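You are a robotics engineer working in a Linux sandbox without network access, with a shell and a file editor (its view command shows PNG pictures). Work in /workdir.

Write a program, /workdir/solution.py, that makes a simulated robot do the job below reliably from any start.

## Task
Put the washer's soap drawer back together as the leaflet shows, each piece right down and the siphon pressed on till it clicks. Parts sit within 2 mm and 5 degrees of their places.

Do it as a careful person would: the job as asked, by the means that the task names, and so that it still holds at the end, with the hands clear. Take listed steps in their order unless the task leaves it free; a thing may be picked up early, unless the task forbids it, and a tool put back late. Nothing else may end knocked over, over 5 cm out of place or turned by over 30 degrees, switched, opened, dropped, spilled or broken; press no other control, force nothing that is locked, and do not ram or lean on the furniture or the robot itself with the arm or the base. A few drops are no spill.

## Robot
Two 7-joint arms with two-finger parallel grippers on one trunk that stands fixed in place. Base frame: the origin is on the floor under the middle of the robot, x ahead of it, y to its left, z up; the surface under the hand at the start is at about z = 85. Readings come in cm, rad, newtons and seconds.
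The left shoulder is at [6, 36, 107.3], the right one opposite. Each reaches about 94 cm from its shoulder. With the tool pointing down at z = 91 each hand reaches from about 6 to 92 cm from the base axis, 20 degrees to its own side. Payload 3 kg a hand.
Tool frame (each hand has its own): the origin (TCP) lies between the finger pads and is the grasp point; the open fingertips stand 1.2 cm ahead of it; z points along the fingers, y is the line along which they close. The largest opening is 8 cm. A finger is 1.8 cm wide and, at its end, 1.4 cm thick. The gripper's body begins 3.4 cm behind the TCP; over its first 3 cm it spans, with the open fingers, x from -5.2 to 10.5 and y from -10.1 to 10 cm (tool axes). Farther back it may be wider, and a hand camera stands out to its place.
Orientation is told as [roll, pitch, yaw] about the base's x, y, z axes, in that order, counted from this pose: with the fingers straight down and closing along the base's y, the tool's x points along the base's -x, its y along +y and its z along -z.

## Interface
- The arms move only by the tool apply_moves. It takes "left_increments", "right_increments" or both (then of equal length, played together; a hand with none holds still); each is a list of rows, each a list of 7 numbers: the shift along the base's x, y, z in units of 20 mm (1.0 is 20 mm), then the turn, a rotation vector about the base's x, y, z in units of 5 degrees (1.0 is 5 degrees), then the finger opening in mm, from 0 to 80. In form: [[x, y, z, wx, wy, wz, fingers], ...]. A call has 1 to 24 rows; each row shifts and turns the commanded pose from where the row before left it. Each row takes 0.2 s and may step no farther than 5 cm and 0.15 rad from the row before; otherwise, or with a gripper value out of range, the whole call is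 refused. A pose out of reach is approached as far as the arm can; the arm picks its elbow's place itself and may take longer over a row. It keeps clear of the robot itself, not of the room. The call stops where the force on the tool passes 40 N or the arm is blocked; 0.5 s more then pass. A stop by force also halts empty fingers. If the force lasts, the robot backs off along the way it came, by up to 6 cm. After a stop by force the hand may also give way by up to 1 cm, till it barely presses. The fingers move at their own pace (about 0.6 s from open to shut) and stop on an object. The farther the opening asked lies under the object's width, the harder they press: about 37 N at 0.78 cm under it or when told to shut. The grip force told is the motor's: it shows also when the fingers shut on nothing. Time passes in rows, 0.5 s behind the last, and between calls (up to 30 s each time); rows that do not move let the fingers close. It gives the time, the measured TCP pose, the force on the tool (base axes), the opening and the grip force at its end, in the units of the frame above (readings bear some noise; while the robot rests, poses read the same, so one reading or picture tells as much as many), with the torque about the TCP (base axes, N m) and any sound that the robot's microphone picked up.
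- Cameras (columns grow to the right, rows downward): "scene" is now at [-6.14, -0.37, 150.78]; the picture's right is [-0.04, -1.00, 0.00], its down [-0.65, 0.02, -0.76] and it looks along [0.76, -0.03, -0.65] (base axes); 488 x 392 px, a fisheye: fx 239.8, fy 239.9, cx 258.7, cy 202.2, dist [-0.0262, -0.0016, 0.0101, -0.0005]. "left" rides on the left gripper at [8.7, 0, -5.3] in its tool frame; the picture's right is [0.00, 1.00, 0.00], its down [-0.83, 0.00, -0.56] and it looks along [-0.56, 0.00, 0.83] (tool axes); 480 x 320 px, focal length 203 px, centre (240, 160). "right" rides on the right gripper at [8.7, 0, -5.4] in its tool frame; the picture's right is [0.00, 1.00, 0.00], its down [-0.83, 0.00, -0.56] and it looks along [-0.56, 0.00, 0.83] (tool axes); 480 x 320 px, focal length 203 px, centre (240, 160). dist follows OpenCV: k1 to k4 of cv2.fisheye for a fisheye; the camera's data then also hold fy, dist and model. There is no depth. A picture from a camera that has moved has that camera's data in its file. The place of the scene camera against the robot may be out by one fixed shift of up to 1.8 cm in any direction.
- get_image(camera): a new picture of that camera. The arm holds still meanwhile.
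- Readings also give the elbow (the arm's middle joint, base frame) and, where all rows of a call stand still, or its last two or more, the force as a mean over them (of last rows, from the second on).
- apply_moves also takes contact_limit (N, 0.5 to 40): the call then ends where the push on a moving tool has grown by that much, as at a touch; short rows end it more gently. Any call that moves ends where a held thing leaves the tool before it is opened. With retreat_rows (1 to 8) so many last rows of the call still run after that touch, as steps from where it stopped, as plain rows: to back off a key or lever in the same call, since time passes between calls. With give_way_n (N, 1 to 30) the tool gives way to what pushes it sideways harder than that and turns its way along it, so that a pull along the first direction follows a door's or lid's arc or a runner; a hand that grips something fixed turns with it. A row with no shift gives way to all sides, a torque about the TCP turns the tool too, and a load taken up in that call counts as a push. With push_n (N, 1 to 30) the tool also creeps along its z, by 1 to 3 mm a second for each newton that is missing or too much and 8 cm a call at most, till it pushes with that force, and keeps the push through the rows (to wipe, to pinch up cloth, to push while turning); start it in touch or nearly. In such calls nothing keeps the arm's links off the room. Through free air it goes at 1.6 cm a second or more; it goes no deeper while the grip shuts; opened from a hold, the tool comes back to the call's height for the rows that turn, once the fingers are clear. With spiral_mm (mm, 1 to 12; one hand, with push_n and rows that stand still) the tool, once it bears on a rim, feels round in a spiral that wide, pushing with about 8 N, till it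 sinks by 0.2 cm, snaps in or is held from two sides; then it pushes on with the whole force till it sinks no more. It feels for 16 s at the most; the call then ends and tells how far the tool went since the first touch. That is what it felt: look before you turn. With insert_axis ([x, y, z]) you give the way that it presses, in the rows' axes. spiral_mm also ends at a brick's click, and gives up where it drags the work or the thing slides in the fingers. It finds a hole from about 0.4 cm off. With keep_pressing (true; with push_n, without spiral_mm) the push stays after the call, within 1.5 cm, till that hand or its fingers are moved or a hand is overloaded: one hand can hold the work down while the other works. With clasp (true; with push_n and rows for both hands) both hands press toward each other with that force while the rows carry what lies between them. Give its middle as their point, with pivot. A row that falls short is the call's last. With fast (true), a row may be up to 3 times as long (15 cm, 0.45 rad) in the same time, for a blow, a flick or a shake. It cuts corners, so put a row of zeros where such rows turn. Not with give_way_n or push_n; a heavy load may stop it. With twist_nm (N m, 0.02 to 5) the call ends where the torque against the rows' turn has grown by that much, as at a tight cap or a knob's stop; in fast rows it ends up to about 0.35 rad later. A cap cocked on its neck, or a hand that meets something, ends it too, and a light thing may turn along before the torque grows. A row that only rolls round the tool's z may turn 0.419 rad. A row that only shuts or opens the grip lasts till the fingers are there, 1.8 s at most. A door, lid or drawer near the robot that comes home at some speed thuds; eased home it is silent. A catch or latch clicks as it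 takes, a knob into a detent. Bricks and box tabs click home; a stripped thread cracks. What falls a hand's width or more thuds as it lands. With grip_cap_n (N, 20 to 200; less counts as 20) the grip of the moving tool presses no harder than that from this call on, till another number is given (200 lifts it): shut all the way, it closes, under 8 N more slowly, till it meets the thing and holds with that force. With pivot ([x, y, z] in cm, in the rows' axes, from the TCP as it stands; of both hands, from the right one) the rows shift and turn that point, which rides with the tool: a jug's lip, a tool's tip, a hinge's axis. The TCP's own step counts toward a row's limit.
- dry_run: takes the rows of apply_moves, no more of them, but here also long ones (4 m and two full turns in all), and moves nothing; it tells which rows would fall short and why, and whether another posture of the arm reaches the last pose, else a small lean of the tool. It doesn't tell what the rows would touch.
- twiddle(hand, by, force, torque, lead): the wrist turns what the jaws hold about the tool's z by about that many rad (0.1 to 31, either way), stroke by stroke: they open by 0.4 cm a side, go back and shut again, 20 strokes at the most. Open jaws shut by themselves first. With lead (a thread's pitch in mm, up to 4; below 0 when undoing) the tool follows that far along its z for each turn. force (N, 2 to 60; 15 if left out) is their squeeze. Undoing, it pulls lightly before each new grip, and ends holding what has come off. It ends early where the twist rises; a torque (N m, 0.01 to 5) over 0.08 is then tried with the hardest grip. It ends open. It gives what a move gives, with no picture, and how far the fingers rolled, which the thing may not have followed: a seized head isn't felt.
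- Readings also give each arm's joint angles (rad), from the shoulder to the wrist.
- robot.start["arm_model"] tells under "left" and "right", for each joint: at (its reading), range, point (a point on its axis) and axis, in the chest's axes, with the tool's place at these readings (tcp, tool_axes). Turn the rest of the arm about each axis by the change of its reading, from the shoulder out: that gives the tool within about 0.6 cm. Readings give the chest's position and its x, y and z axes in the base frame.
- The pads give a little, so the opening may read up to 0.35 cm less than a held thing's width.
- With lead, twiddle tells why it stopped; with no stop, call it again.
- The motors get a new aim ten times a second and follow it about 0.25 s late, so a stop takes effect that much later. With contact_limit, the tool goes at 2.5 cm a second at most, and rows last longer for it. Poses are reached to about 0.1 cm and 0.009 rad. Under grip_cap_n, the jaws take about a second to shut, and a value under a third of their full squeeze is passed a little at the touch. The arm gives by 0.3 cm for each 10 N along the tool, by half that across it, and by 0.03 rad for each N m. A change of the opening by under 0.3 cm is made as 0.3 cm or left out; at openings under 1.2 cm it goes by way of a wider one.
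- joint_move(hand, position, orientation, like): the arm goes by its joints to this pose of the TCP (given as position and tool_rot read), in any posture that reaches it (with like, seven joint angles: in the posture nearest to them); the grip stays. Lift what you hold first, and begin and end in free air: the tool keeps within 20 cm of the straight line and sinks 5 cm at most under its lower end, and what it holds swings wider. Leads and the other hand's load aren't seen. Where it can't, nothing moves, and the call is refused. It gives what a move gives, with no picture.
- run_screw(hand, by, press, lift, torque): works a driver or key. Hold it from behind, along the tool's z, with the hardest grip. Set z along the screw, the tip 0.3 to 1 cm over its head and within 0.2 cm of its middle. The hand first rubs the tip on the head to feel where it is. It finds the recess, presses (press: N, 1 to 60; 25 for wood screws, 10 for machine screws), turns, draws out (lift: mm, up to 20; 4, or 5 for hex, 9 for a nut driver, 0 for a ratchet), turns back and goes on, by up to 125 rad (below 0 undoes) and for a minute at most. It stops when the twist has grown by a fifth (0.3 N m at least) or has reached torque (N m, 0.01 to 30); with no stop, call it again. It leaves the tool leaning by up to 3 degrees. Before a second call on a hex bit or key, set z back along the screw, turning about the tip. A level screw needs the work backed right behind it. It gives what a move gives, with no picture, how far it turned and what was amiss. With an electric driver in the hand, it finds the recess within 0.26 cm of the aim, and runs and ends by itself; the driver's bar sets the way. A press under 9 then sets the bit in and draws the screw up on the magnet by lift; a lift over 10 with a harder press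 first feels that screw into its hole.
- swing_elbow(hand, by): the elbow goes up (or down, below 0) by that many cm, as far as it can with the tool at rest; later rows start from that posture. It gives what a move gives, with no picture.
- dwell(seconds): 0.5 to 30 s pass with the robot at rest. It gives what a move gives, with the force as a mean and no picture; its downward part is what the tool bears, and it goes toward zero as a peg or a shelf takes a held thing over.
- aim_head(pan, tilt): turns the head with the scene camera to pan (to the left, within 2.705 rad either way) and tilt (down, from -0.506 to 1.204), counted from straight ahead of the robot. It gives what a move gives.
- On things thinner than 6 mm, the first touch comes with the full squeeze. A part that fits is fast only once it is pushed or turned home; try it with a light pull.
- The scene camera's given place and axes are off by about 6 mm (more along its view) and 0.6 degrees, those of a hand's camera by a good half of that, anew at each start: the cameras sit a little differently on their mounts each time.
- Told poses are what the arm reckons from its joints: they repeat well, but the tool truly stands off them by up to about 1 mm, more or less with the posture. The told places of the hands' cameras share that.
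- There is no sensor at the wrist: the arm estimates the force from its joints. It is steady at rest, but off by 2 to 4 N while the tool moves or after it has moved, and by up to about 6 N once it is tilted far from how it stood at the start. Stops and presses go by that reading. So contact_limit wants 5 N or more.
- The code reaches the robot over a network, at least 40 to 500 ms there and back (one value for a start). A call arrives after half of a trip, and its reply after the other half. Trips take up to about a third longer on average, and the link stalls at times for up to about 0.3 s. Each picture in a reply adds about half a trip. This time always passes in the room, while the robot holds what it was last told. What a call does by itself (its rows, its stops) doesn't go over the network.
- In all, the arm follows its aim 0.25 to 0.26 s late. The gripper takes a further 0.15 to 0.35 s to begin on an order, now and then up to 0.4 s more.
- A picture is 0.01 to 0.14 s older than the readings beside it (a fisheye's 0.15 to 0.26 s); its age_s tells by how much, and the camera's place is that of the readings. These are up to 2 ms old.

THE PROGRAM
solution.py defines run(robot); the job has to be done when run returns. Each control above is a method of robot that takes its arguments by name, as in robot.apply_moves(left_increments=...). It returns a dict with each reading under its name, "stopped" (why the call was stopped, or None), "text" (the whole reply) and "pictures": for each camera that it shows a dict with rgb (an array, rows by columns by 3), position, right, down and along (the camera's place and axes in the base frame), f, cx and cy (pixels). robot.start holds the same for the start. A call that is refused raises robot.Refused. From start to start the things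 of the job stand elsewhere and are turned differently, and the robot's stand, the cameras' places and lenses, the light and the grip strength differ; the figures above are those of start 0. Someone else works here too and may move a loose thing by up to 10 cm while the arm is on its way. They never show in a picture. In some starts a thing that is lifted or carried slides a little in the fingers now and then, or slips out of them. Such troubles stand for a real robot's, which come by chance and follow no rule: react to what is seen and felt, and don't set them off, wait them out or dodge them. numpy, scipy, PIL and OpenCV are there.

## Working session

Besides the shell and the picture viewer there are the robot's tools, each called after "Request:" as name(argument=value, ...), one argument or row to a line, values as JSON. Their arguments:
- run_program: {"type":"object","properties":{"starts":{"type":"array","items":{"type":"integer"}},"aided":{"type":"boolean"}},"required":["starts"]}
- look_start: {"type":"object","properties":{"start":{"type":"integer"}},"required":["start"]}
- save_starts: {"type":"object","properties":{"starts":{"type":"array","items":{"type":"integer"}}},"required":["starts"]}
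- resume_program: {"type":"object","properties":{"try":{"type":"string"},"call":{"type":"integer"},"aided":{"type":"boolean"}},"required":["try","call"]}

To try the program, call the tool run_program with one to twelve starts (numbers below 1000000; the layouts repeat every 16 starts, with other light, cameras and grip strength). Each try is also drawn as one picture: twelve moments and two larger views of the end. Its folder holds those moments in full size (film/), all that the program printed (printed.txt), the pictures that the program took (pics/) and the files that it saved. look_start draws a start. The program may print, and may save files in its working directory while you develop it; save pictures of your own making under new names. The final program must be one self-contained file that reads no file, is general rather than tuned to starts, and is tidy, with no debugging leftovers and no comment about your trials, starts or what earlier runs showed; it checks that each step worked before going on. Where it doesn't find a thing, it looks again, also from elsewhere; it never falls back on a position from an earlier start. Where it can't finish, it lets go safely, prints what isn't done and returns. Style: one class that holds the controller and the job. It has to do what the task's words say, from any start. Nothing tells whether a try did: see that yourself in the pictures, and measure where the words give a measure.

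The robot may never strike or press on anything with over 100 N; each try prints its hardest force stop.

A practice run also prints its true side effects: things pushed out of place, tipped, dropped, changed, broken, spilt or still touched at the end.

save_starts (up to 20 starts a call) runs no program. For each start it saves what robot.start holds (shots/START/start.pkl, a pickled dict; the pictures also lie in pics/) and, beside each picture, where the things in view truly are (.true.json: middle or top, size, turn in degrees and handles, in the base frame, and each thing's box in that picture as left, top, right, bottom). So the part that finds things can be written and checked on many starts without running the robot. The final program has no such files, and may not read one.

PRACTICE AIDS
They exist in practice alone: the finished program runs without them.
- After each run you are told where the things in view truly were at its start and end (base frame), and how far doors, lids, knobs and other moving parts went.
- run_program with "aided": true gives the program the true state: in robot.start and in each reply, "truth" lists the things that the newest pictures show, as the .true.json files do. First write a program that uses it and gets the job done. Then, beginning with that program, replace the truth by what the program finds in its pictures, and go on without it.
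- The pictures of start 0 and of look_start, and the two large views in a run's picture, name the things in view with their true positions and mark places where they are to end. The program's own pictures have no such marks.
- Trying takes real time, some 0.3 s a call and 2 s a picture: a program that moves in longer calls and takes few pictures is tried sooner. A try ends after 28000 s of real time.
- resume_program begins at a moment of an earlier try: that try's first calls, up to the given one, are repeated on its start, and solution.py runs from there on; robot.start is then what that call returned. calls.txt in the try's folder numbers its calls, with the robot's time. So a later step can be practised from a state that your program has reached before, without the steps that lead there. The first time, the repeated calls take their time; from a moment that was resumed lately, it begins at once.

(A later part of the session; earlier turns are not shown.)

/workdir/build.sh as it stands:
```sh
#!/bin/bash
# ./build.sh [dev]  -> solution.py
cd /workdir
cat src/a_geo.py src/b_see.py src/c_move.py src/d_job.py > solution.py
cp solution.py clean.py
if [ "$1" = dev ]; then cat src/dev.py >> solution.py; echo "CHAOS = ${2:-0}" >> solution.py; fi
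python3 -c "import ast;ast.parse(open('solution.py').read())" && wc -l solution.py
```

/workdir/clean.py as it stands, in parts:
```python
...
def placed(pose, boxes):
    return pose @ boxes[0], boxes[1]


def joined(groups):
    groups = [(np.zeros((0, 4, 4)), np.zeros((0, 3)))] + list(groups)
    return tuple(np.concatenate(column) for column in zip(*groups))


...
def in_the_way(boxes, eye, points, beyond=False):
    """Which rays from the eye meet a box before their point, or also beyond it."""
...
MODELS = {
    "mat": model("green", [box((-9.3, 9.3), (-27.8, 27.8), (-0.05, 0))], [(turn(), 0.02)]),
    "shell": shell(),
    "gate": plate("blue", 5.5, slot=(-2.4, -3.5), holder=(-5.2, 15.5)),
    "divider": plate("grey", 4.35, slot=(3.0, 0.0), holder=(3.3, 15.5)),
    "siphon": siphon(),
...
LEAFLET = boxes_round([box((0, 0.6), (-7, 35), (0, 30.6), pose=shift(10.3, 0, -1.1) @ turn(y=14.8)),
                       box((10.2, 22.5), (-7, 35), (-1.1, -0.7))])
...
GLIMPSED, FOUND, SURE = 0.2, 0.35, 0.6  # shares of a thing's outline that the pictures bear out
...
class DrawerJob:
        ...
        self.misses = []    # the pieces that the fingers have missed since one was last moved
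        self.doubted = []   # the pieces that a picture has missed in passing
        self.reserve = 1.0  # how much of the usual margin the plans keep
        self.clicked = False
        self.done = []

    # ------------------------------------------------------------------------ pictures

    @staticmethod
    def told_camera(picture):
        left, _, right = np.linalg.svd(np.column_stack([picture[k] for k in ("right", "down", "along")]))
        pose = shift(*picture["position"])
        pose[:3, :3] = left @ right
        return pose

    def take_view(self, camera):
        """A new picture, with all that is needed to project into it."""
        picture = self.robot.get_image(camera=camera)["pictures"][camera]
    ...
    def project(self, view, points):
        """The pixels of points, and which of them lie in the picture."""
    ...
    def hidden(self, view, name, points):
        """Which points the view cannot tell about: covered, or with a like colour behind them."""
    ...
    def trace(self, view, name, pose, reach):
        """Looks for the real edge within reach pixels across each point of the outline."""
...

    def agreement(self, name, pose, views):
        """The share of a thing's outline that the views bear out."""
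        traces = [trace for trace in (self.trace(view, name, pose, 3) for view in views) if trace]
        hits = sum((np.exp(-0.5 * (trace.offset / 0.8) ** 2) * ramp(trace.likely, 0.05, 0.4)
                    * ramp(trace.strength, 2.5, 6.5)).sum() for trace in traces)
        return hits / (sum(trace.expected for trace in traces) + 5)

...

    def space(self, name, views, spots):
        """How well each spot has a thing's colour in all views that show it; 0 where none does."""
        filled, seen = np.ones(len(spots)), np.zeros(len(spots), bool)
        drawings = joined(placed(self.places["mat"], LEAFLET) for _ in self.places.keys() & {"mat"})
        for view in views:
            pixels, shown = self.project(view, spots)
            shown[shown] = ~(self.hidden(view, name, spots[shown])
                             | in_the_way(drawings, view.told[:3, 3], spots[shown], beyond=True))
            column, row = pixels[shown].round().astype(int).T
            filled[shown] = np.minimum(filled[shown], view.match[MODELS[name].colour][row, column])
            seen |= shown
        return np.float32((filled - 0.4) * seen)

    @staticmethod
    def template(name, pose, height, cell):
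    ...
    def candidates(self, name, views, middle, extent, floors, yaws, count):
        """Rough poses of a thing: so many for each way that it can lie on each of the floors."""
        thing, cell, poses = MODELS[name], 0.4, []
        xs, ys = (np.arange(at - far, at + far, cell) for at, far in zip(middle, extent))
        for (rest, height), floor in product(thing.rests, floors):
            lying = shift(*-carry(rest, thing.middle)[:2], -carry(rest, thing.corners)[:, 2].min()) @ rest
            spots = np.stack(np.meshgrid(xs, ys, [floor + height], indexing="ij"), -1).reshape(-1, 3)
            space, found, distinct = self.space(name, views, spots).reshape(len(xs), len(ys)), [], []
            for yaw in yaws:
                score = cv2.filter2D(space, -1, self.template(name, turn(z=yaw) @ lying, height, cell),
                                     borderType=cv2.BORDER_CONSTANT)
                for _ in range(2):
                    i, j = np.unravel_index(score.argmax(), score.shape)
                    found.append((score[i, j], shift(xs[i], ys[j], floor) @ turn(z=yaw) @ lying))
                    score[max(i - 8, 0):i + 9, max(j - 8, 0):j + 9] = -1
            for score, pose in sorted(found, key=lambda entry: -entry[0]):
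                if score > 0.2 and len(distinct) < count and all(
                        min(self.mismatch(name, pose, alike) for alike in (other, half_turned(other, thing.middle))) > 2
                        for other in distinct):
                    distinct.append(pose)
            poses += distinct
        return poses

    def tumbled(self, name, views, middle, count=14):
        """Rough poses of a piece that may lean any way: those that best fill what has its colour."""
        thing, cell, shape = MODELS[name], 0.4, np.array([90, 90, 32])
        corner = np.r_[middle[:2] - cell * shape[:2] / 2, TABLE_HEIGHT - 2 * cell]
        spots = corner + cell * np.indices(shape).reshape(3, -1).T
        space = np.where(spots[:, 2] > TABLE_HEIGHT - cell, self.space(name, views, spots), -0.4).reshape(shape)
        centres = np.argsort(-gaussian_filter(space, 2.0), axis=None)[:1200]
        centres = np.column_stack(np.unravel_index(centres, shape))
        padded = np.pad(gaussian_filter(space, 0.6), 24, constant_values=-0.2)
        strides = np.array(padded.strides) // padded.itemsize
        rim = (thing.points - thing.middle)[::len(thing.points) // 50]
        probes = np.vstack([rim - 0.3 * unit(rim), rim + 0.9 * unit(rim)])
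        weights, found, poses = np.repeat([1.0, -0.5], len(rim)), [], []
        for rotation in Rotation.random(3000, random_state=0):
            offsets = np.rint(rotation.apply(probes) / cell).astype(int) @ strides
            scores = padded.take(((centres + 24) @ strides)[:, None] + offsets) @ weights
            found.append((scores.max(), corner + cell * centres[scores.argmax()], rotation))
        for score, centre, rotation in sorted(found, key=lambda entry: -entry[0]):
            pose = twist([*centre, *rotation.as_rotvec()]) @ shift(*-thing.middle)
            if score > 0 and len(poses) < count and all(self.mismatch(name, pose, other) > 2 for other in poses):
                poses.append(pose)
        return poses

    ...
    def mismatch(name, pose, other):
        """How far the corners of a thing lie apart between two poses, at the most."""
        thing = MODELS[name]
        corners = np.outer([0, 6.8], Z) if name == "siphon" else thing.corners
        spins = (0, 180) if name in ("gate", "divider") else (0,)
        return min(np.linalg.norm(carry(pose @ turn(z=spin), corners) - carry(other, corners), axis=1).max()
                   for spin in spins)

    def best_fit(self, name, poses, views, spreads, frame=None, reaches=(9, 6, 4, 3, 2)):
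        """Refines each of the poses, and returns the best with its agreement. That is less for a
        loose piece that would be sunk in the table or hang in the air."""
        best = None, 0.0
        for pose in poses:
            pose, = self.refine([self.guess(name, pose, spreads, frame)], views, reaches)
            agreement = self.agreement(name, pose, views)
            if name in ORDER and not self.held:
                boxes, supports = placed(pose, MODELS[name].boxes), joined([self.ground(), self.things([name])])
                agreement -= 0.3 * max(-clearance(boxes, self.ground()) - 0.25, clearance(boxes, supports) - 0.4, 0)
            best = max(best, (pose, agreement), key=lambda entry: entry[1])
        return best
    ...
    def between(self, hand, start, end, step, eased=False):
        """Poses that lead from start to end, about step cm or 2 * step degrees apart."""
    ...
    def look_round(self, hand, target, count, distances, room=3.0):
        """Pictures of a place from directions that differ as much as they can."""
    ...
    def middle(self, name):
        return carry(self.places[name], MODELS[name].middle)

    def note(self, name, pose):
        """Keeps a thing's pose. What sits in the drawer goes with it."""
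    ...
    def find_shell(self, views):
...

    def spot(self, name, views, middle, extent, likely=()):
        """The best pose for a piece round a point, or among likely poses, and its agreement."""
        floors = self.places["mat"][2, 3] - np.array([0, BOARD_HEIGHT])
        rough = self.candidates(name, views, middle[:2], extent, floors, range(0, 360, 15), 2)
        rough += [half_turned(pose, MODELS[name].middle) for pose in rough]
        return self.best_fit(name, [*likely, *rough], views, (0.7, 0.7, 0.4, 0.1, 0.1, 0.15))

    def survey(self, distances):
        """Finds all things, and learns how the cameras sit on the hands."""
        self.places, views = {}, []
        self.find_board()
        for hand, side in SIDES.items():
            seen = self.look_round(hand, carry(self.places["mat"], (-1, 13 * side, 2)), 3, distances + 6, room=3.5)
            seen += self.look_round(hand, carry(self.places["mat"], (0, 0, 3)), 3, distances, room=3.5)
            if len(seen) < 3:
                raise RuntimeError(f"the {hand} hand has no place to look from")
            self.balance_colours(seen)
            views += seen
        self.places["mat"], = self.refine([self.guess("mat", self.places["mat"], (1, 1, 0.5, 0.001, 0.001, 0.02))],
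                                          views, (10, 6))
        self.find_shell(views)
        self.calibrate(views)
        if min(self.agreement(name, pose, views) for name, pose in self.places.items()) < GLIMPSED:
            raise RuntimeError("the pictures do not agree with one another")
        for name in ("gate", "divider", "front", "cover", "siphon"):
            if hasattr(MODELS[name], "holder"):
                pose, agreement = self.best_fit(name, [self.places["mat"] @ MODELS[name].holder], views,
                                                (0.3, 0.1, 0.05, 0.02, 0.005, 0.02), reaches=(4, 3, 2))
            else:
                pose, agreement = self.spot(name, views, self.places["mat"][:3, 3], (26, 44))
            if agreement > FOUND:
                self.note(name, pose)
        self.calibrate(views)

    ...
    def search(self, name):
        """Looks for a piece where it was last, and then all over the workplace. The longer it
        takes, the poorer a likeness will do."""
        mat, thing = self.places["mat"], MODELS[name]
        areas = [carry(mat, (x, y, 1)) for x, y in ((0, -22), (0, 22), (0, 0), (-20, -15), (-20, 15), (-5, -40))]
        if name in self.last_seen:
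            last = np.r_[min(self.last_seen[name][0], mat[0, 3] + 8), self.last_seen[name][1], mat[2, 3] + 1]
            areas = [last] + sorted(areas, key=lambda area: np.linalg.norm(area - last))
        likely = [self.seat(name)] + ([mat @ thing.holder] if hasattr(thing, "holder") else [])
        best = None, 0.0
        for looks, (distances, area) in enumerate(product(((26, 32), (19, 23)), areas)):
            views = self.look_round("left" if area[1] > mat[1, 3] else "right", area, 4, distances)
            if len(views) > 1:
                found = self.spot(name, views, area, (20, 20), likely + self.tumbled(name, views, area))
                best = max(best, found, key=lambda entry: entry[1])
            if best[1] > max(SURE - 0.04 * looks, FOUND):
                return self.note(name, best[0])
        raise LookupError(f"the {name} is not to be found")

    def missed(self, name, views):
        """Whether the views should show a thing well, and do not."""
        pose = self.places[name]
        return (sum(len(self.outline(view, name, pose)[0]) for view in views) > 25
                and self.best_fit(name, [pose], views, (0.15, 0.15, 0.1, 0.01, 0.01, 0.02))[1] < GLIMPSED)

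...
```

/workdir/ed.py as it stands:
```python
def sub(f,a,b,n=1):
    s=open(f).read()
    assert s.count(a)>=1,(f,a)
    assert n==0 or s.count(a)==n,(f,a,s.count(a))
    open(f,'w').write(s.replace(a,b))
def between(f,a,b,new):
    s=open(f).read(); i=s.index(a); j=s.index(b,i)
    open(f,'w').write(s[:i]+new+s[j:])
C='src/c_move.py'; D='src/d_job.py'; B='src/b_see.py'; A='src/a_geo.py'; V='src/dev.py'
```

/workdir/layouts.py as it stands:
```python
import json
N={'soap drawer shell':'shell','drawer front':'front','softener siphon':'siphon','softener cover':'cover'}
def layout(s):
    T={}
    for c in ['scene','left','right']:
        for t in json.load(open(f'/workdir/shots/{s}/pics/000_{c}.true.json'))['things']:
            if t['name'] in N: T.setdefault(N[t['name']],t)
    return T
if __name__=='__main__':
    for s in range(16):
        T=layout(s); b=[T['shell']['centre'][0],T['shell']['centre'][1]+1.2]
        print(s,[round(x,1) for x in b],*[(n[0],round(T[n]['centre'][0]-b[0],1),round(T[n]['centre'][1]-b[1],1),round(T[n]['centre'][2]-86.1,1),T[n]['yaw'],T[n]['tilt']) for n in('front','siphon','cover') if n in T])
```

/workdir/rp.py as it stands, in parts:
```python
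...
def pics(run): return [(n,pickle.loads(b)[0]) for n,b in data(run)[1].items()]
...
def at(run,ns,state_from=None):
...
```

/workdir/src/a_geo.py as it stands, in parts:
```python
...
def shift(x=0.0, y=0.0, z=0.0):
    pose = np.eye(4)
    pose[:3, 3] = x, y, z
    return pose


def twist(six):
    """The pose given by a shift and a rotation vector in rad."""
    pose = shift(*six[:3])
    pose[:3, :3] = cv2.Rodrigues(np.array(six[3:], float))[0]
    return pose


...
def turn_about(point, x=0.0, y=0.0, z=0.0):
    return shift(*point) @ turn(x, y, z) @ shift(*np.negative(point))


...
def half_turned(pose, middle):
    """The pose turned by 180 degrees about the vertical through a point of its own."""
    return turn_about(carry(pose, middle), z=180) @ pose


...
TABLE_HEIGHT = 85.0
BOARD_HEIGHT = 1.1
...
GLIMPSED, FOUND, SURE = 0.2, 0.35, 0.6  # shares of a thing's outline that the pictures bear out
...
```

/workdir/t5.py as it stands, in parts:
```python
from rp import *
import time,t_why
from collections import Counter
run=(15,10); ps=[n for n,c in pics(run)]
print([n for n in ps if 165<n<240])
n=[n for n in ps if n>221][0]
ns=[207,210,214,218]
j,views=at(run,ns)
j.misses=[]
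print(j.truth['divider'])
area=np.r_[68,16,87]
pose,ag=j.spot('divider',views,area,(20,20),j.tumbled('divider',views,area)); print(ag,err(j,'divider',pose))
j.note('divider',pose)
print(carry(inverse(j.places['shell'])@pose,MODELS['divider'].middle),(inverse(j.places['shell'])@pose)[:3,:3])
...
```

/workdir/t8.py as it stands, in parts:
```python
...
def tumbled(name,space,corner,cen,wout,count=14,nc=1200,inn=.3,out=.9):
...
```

```bash
cd /workdir; cat > /tmp/e.py <<'EOF'
from ed import *
between(B,'    def space(self','    @staticmethod\n    def template','''    def space(self, name, views, spots):
        """How far the views vote for each spot to have a thing's colour, or against; 0 if none shows it."""
        votes, voters = np.zeros((2, len(spots)))
        drawings = joined(placed(self.places["mat"], LEAFLET) for _ in self.places.keys() & {"mat"})
        for view in views:
            pixels, shown = self.project(view, spots)
            shown[shown] = ~(self.hidden(view, name, spots[shown])
                             | in_the_way(drawings, view.told[:3, 3], spots[shown], beyond=True))
            column, row = pixels[shown].round().astype(int).T
            votes[shown] += view.match[MODELS[name].colour][row, column] - 0.6
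            voters += shown
        return np.float32(votes / np.maximum(voters, min(len(views), 4)))

''')
sub(B,'np.argsort(-gaussian_filter(space, 2.0), axis=None)','np.argsort(-gaussian_filter(np.maximum(space, 0), 2.0), axis=None)')
sub(B,'np.repeat([1.0, -0.5], len(rim))','np.repeat([1.0, -0.7], len(rim))')
sub(B,'if score > 0.2 and len(distinct)','if score > 0.1 and len(distinct)')
sub(B,'np.array([90, 90, 32])','np.array([90, 90, 36])')
EOF
PYTHONPATH=. python3 /tmp/e.py; cp clean.py /tmp/clean_old.py; ./build.sh dev
cat > t_survey.py <<'EOF'
"""re-do spot() on recorded surveys"""
from rp import *
import sys,re
for d in sorted(glob.glob('runs/01[45]_start*'))[int(sys.argv[1])::2]:
    run=tuple(map(int,re.findall(r'\d+',d)))
    if run in((15,28),(14,8)): continue
    first=int(re.search(r'#(\d+) t=\d+ (PICK|SLIDE|SEARCH)',open(d+'/dev.txt').read())[1])
    ps=pics(run); ns=[n for n,c in ps if n<=first and c!='scene'][-12:]; nxt=[n for n,c in ps if n>first][0]
    j,views=at(run,ns,state_from=nxt); j.held=None; known=dict(j.places); out=[]
    j.places={'mat':known['mat']}
    j.find_shell(views); out.append(f"shell {j.mismatch('shell',j.places['shell'],known['shell']):.1f}")
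    j.places={k:known[k] for k in('mat','shell','gate','divider') if k in known}
    for name in('front','cover','siphon'):
        pose,ag=j.spot(name,views,j.places['mat'][:3,3],(26,44))
        e=j.mismatch(name,pose,known[name]) if ag and name in known else 99
        out.append(f"{name[:3]} {ag:.2f}/{e:.1f}"+(' BAD' if e>.5 else ''))
        if ag>FOUND: j.note(name,pose)
    print(run,*out,flush=True)
EOF
(python3 t_survey.py 0 > /tmp/s0 2>&1 & python3 t_survey.py 1 > /tmp/s1 2>&1; wait; cat /tmp/s0 /tmp/s1)
```

```text
1740 solution.py
(14, 0) shell 0.0 fro 0.80/0.0 cov 0.67/0.1 sip 0.89/0.0
(14, 11) shell 0.0 fro 0.74/0.0 cov 0.75/0.0 sip 0.78/0.0
(14, 14) shell 0.0 fro 0.79/0.0 cov 0.79/0.0 sip 0.87/0.0
(14, 4) shell 0.0 fro 0.80/0.1 cov 0.81/0.0 sip 0.86/0.0
(14, 6) shell 0.0 fro 0.84/0.0 cov 0.81/0.1 sip 0.88/0.0
(15, 10) shell 0.1 fro 0.79/0.1 cov 0.79/0.1 sip 0.78/0.1
(15, 18) shell 0.1 fro 0.62/13.7 BAD cov 0.63/0.1 sip 0.82/0.1
(15, 21) shell 0.0 fro 0.78/0.1 cov 0.77/0.1 sip 0.79/0.1
(14, 10) shell 0.1 fro 0.80/0.1 cov 0.78/0.1 sip 0.81/0.0
(14, 13) shell 0.1 fro 0.56/1.5 BAD cov 0.73/0.0 sip 0.79/0.0
(14, 15) shell 0.1 fro 0.72/0.1 cov 0.64/0.1 sip 0.75/0.1
(14, 5) shell 0.0 fro 0.79/0.1 cov 0.81/0.0 sip 0.80/0.0
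(14, 7) shell 0.1 fro 0.81/0.0 cov 0.74/0.0 sip 0.82/0.1
(14, 9) shell 0.0 fro 0.78/0.1 cov 0.79/0.0 sip 0.82/0.0
(15, 17) shell 0.1 fro 0.81/0.0 cov 0.80/0.1 sip 0.81/0.1
(15, 19) shell 0.1 fro 0.75/0.1 cov 0.69/0.1 sip 0.85/0.1
(15, 22) shell 0.0 fro 0.58/1.1 BAD cov 0.77/0.1 sip 0.83/0.1
(15, 8) shell 0.1 fro 0.77/0.0 cov 0.78/0.0 sip 0.86/0.1
```

```bash
cd /workdir; cat > /tmp/e.py <<'EOF'
from ed import *
between(D,'    def spot(self','    def survey','''    def spot(self, name, views, middle, extent, likely=()):
        """The best pose for a piece round a point, or among likely poses, and its agreement."""
        floors, own_middle = self.places["mat"][2, 3] - np.array([0, BOARD_HEIGHT]), MODELS[name].middle
        play = 0.7, 0.7, 0.4, 0.1, 0.1, 0.15
        rough = self.candidates(name, views, middle[:2], extent, floors, range(0, 360, 15), 2)
        rough += [half_turned(pose, own_middle) for pose in rough]
        pose, agreement = self.best_fit(name, [*likely, *rough], views, play, outline_wanted=60)
        if agreement < GLIMPSED:
            return pose, agreement
        near = [pose @ shift(*way * 0.7 * axis) for way, axis in product((1, -1), (X, Y, Z))]
        near += [pose @ turn_about(own_middle, *180 * axis) for axis in (X, Y, Z)]
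        return self.best_fit(name, [pose, *near], views, play, outline_wanted=60)

''')
sub(B,'''    def agreement(self, name, pose, views):
        """The share of a thing's outline that the views bear out."""''','''    def agreement(self, name, pose, views, outline_wanted=0):
        """The share of a thing's outline that the views bear out, counting at least so many points."""''')
sub(B,'''        return hits / (sum(trace.expected for trace in traces) + 5)''','''        return hits / max(sum(trace.expected for trace in traces) + 5, outline_wanted)''')
sub(B,'frame=None, reaches=(9, 6, 4, 3, 2)):','frame=None, reaches=(9, 6, 4, 3, 2), outline_wanted=0):')
sub(B,'agreement = self.agreement(name, pose, views)\n','agreement = self.agreement(name, pose, views, outline_wanted)\n')
EOF
PYTHONPATH=. python3 /tmp/e.py; ./build.sh dev
(python3 t_survey.py 0 > /tmp/s0 2>&1 & python3 t_survey.py 1 > /tmp/s1 2>&1; wait; cat /tmp/s0 /tmp/s1 | grep -v "^$" | awk '/BAD|rror/{print} END{print NR}')
```

```text
1746 solution.py
18
```

```bash
cd /workdir; cat > /tmp/e.py <<'EOF'
from ed import *
between(B,'    def space(self','    @staticmethod\n    def template','''    def matches(self, name, views, spots):
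        """For each view, how well each spot has a thing's colour; nan where the view cannot tell."""
        matches = np.full((len(views), len(spots)), np.nan, np.float32)
        drawings = joined(placed(self.places["mat"], LEAFLET) for _ in self.places.keys() & {"mat"})
        for match, view in zip(matches, views):
            pixels, shown = self.project(view, spots)
            shown[shown] = ~(self.hidden(view, name, spots[shown])
                             | in_the_way(drawings, view.told[:3, 3], spots[shown], beyond=True))
            column, row = pixels[shown].round().astype(int).T
            match[shown] = view.match[MODELS[name].colour][row, column]
        return matches

''')
sub(B,'''            space, found, distinct = self.space(name, views, spots).reshape(len(xs), len(ys)), [], []
''','''            space = np.nan_to_num(np.fmin.reduce(self.matches(name, views, spots)) - 0.4).reshape(len(xs), len(ys))
            found, distinct = [], []
''')
sub(B,'''        space = np.where(spots[:, 2] > TABLE_HEIGHT - cell, self.space(name, views, spots), -0.4).reshape(shape)
''','''        votes = np.nansum(self.matches(name, views, spots) - 0.6, axis=0) / len(views)
        space = np.where(spots[:, 2] > TABLE_HEIGHT - cell, votes, -0.4).reshape(shape)
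''')
sub(B,'if score > 0.1 and len(distinct)','if score > 0.2 and len(distinct)')
sub(B,'''            pose = twist([*centre, *rotation.as_rotvec()]) @ shift(*-thing.middle)
            if score > 0 and len(poses) < count and all(self.mismatch(name, pose, other) > 2 for other in poses):
''','''            pose = twist([*centre, *rotation.as_rotvec()]) @ shift(*-thing.middle)
            if len(poses) < count and all(self.mismatch(name, pose, other) > 2 for other in poses):
''')
sub(B,'def tumbled(self, name, views, middle, count=14):','def tumbled(self, name, views, middle, count=12):')
sub(D,'''            views = self.look_round("left" if area[1] > mat[1, 3] else "right", area, 4, distances)
''','''            hand = "left" if area[1] > mat[1, 3] else "right"
            views = self.look_round(hand, area, 4, distances)
            if self.missed("shell", views):
                self.find_shell(self.look_round(hand, self.middle("shell"), 4, (28, 34)))
''')
EOF
PYTHONPATH=. python3 /tmp/e.py; ./build.sh dev
sed -i 's/^j.misses=\[\]/j.misses=[]/' t5.py; python3 t5.py | tail -12
(python3 t_search.py real 14 > /tmp/s0 2>&1 & python3 t_search.py syn 32 gate,divider,siphon,cover > /tmp/s1 2>&1; wait; cat /tmp/s0 /tmp/s1)
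```

```text
1750 solution.py
0.5744682013804708 divider [68.3 15.8 89.3] yaw -109.7 tilt 11.7 err [ 0.3 -0.1  0. ] (-111.0,12)
[ 2.6 11.1  3.3] [[ 0.9  0.3 -0.1]
 [-0.3  0.9 -0.2]
 [ 0.   0.2  1. ]]
330 23 0.31070709228515625
left 3.1628958305696098 1.9000000000000001 0.3 [0.1 0.  7.2] [-0.3  0.  -1. ]
left 3.623928716232986 1.9000000000000001 0.3 [-0.2  0.   7.3] [ 0.5  0.  -0.9]
left 3.8456742382912035 1.9000000000000001 0.3 [-0.1  0.   7.2] [ 0.3  0.  -1. ]
left 3.943695529216959 1.9000000000000001 0.3 [0. 0. 7.] [ 0.  0. -1.]
left 3.94521521923092 1.9000000000000001 0.3 [-0.2  0.   7.3] [ 0.7  0.  -0.7]
{'shell': (27, 0.1), 'leaflet': (12, -0.2), 'tilt': (256, 0.0), 'strain': (12, 0.0), 'ok': (15, 0.0), 'gate': (2, -1.9), 'ground': (6, 0.0)}
{'shell': (24, -0.0), 'above': (2, 0.0), 'strain': (32, 0.0), 'tilt': (256, 0.0), 'gate': (2, -1.9), 'ok': (8, 0.0), 'ground': (6, 0.0)}
10gat 0.80/0.2  | 10fro 0.86/0.2  | 10fro 0.90/0.2  | 11sip 0.89/0.1  | 11fro 0.74/0.3  | 11fro 0.81/0.3  | 13cov 0.81/0.1  | 15fro 0.80/0.2  | 5sip 0.91/0.1  | 5fro 0.82/0.2  | 6sip 0.90/0.2  | 6sip 0.89/0.2  | 6sip 0.93/0.2  | 6sip 0.89/0.1  | 6sip 0.88/0.2  | 6sip 0.90/0.1  | 6fro 0.84/0.2  | 7sip 0.88/0.1  | 10fro 0.87/0.3  | 10fro 0.82/0.3  | 10div 0.52/0.2 BAD | 10div 0.78/0.3  | 10div 0.14/3.2 BAD | 17cov 0.91/0.1  | 18cov 0.87/0.1  | 19sip 0.87/0.1  | 22sip 0.90/0.2  | 22sip 0.88/0.2  | 22fro 0.82/0.3  | 22fro 0.82/0.3  | 22fro 0.82/0.3  | 8cov 0.88/0.2  | {'gate': '8/8', 'divider': '8/8', 'siphon': '8/8', 'cover': '8/8'} 7.5s each
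```

```bash
cd /workdir; ./build.sh dev 0.3; rm -rf src_v016; cp -r src src_v016; (python3 t_plan.py 0 8 > /tmp/s0 2>&1 & python3 t_plan.py 8 16 > /tmp/s1 2>&1; wait; cat /tmp/s0 /tmp/s1 | cut -c1-190)
```

```text
1750 solution.py
0 [55.5 -4. ]  7s sip-l(1.8,2.4) HO cov-r(0.8,1.7) fro-l(1.6,0.2) |  OK
1 [80.5  6. ]  4s sip-r(1.8,1.4) HO cov-r(0.8,0.6) ASIDE cov-l(0.8,1.9) fro-l(1.6,0.1) |  OK
2 [70.5  6. ]  4s sip-r(1.8,1.8) HO cov-r(0.8,0.0) fro-l(1.6,0.0) |  OK
3 [70.5 -4. ]  4s sip-r(6.8,1.4) HO cov-r(0.8,0.0) fro-l(1.6,0.0) |  OK
4 [65.5 -9. ]  5s sip-r(1.8,3.4) HO cov-r(0.8,0.0) fro-l(1.6,0.0) |  OK
5 [65.5  6. ]  5s sip-r(1.8,2.5) HO cov-r(0.8,0.0) fro-l(1.6,0.0) |  OK
6 [70.5 -4. ]  10s sip-r(1.4,4.2) ASIDE sip-l(1.8,2.1) HO cov-r(0.8,0.4) fro-l(2.5,5.4) |  OK
7 [70.5  1. ]  4s sip-r(2.3,7.6) HO cov-r(0.8,1.2) fro-l(1.6,0.0) |  OK
8 [70.5  6. ]  5s sip-r(1.8,4.4) HO cov-r(0.8,0.0) fro-l(1.6,0.0) |  OK
9 [70.5  1. ]  5s sip-r(1.8,1.2) HO cov-r(5.1,2.2) HO fro-l(1.6,0.0) |  OK
10 [65.5  6. ]  8s fro-l(1.6,0.0) ASIDE sip-r(1.8,0.1) HO cov-r(0.8,0.0) fro-l(1.6,0.4) |  OK
11 [60.5  1. ]  6s sip-r(1.8,0.1) HO cov-r(0.8,0.6) fro-l(1.6,0.0) |  OK
12 [65.5 -4. ]  6s HO sip-r(6.8,2.5) HO cov-r(0.8,0.0) fro-l(1.6,0.0) |  OK
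13 [65.5 -4. ]  21s SLIDE-sip-r([ 2.5 -4.3],top,8) sip-r(6.8,2.1) HO cov-r(0.8,1.3) fro-l(1.9,3.1) |  OK
14 [70.5 -4. ]  5s sip-r(1.8,1.5) HO cov-r(0.8,0.0) fro-l(1.6,0.1) |  OK
15 [65.5  1. ]  8s fro-l(1.6,0.8) ASIDE sip-l(1.8,2.0) HO cov-r(0.8,0.6) fro-l(1.6,0.3) |  OK
```

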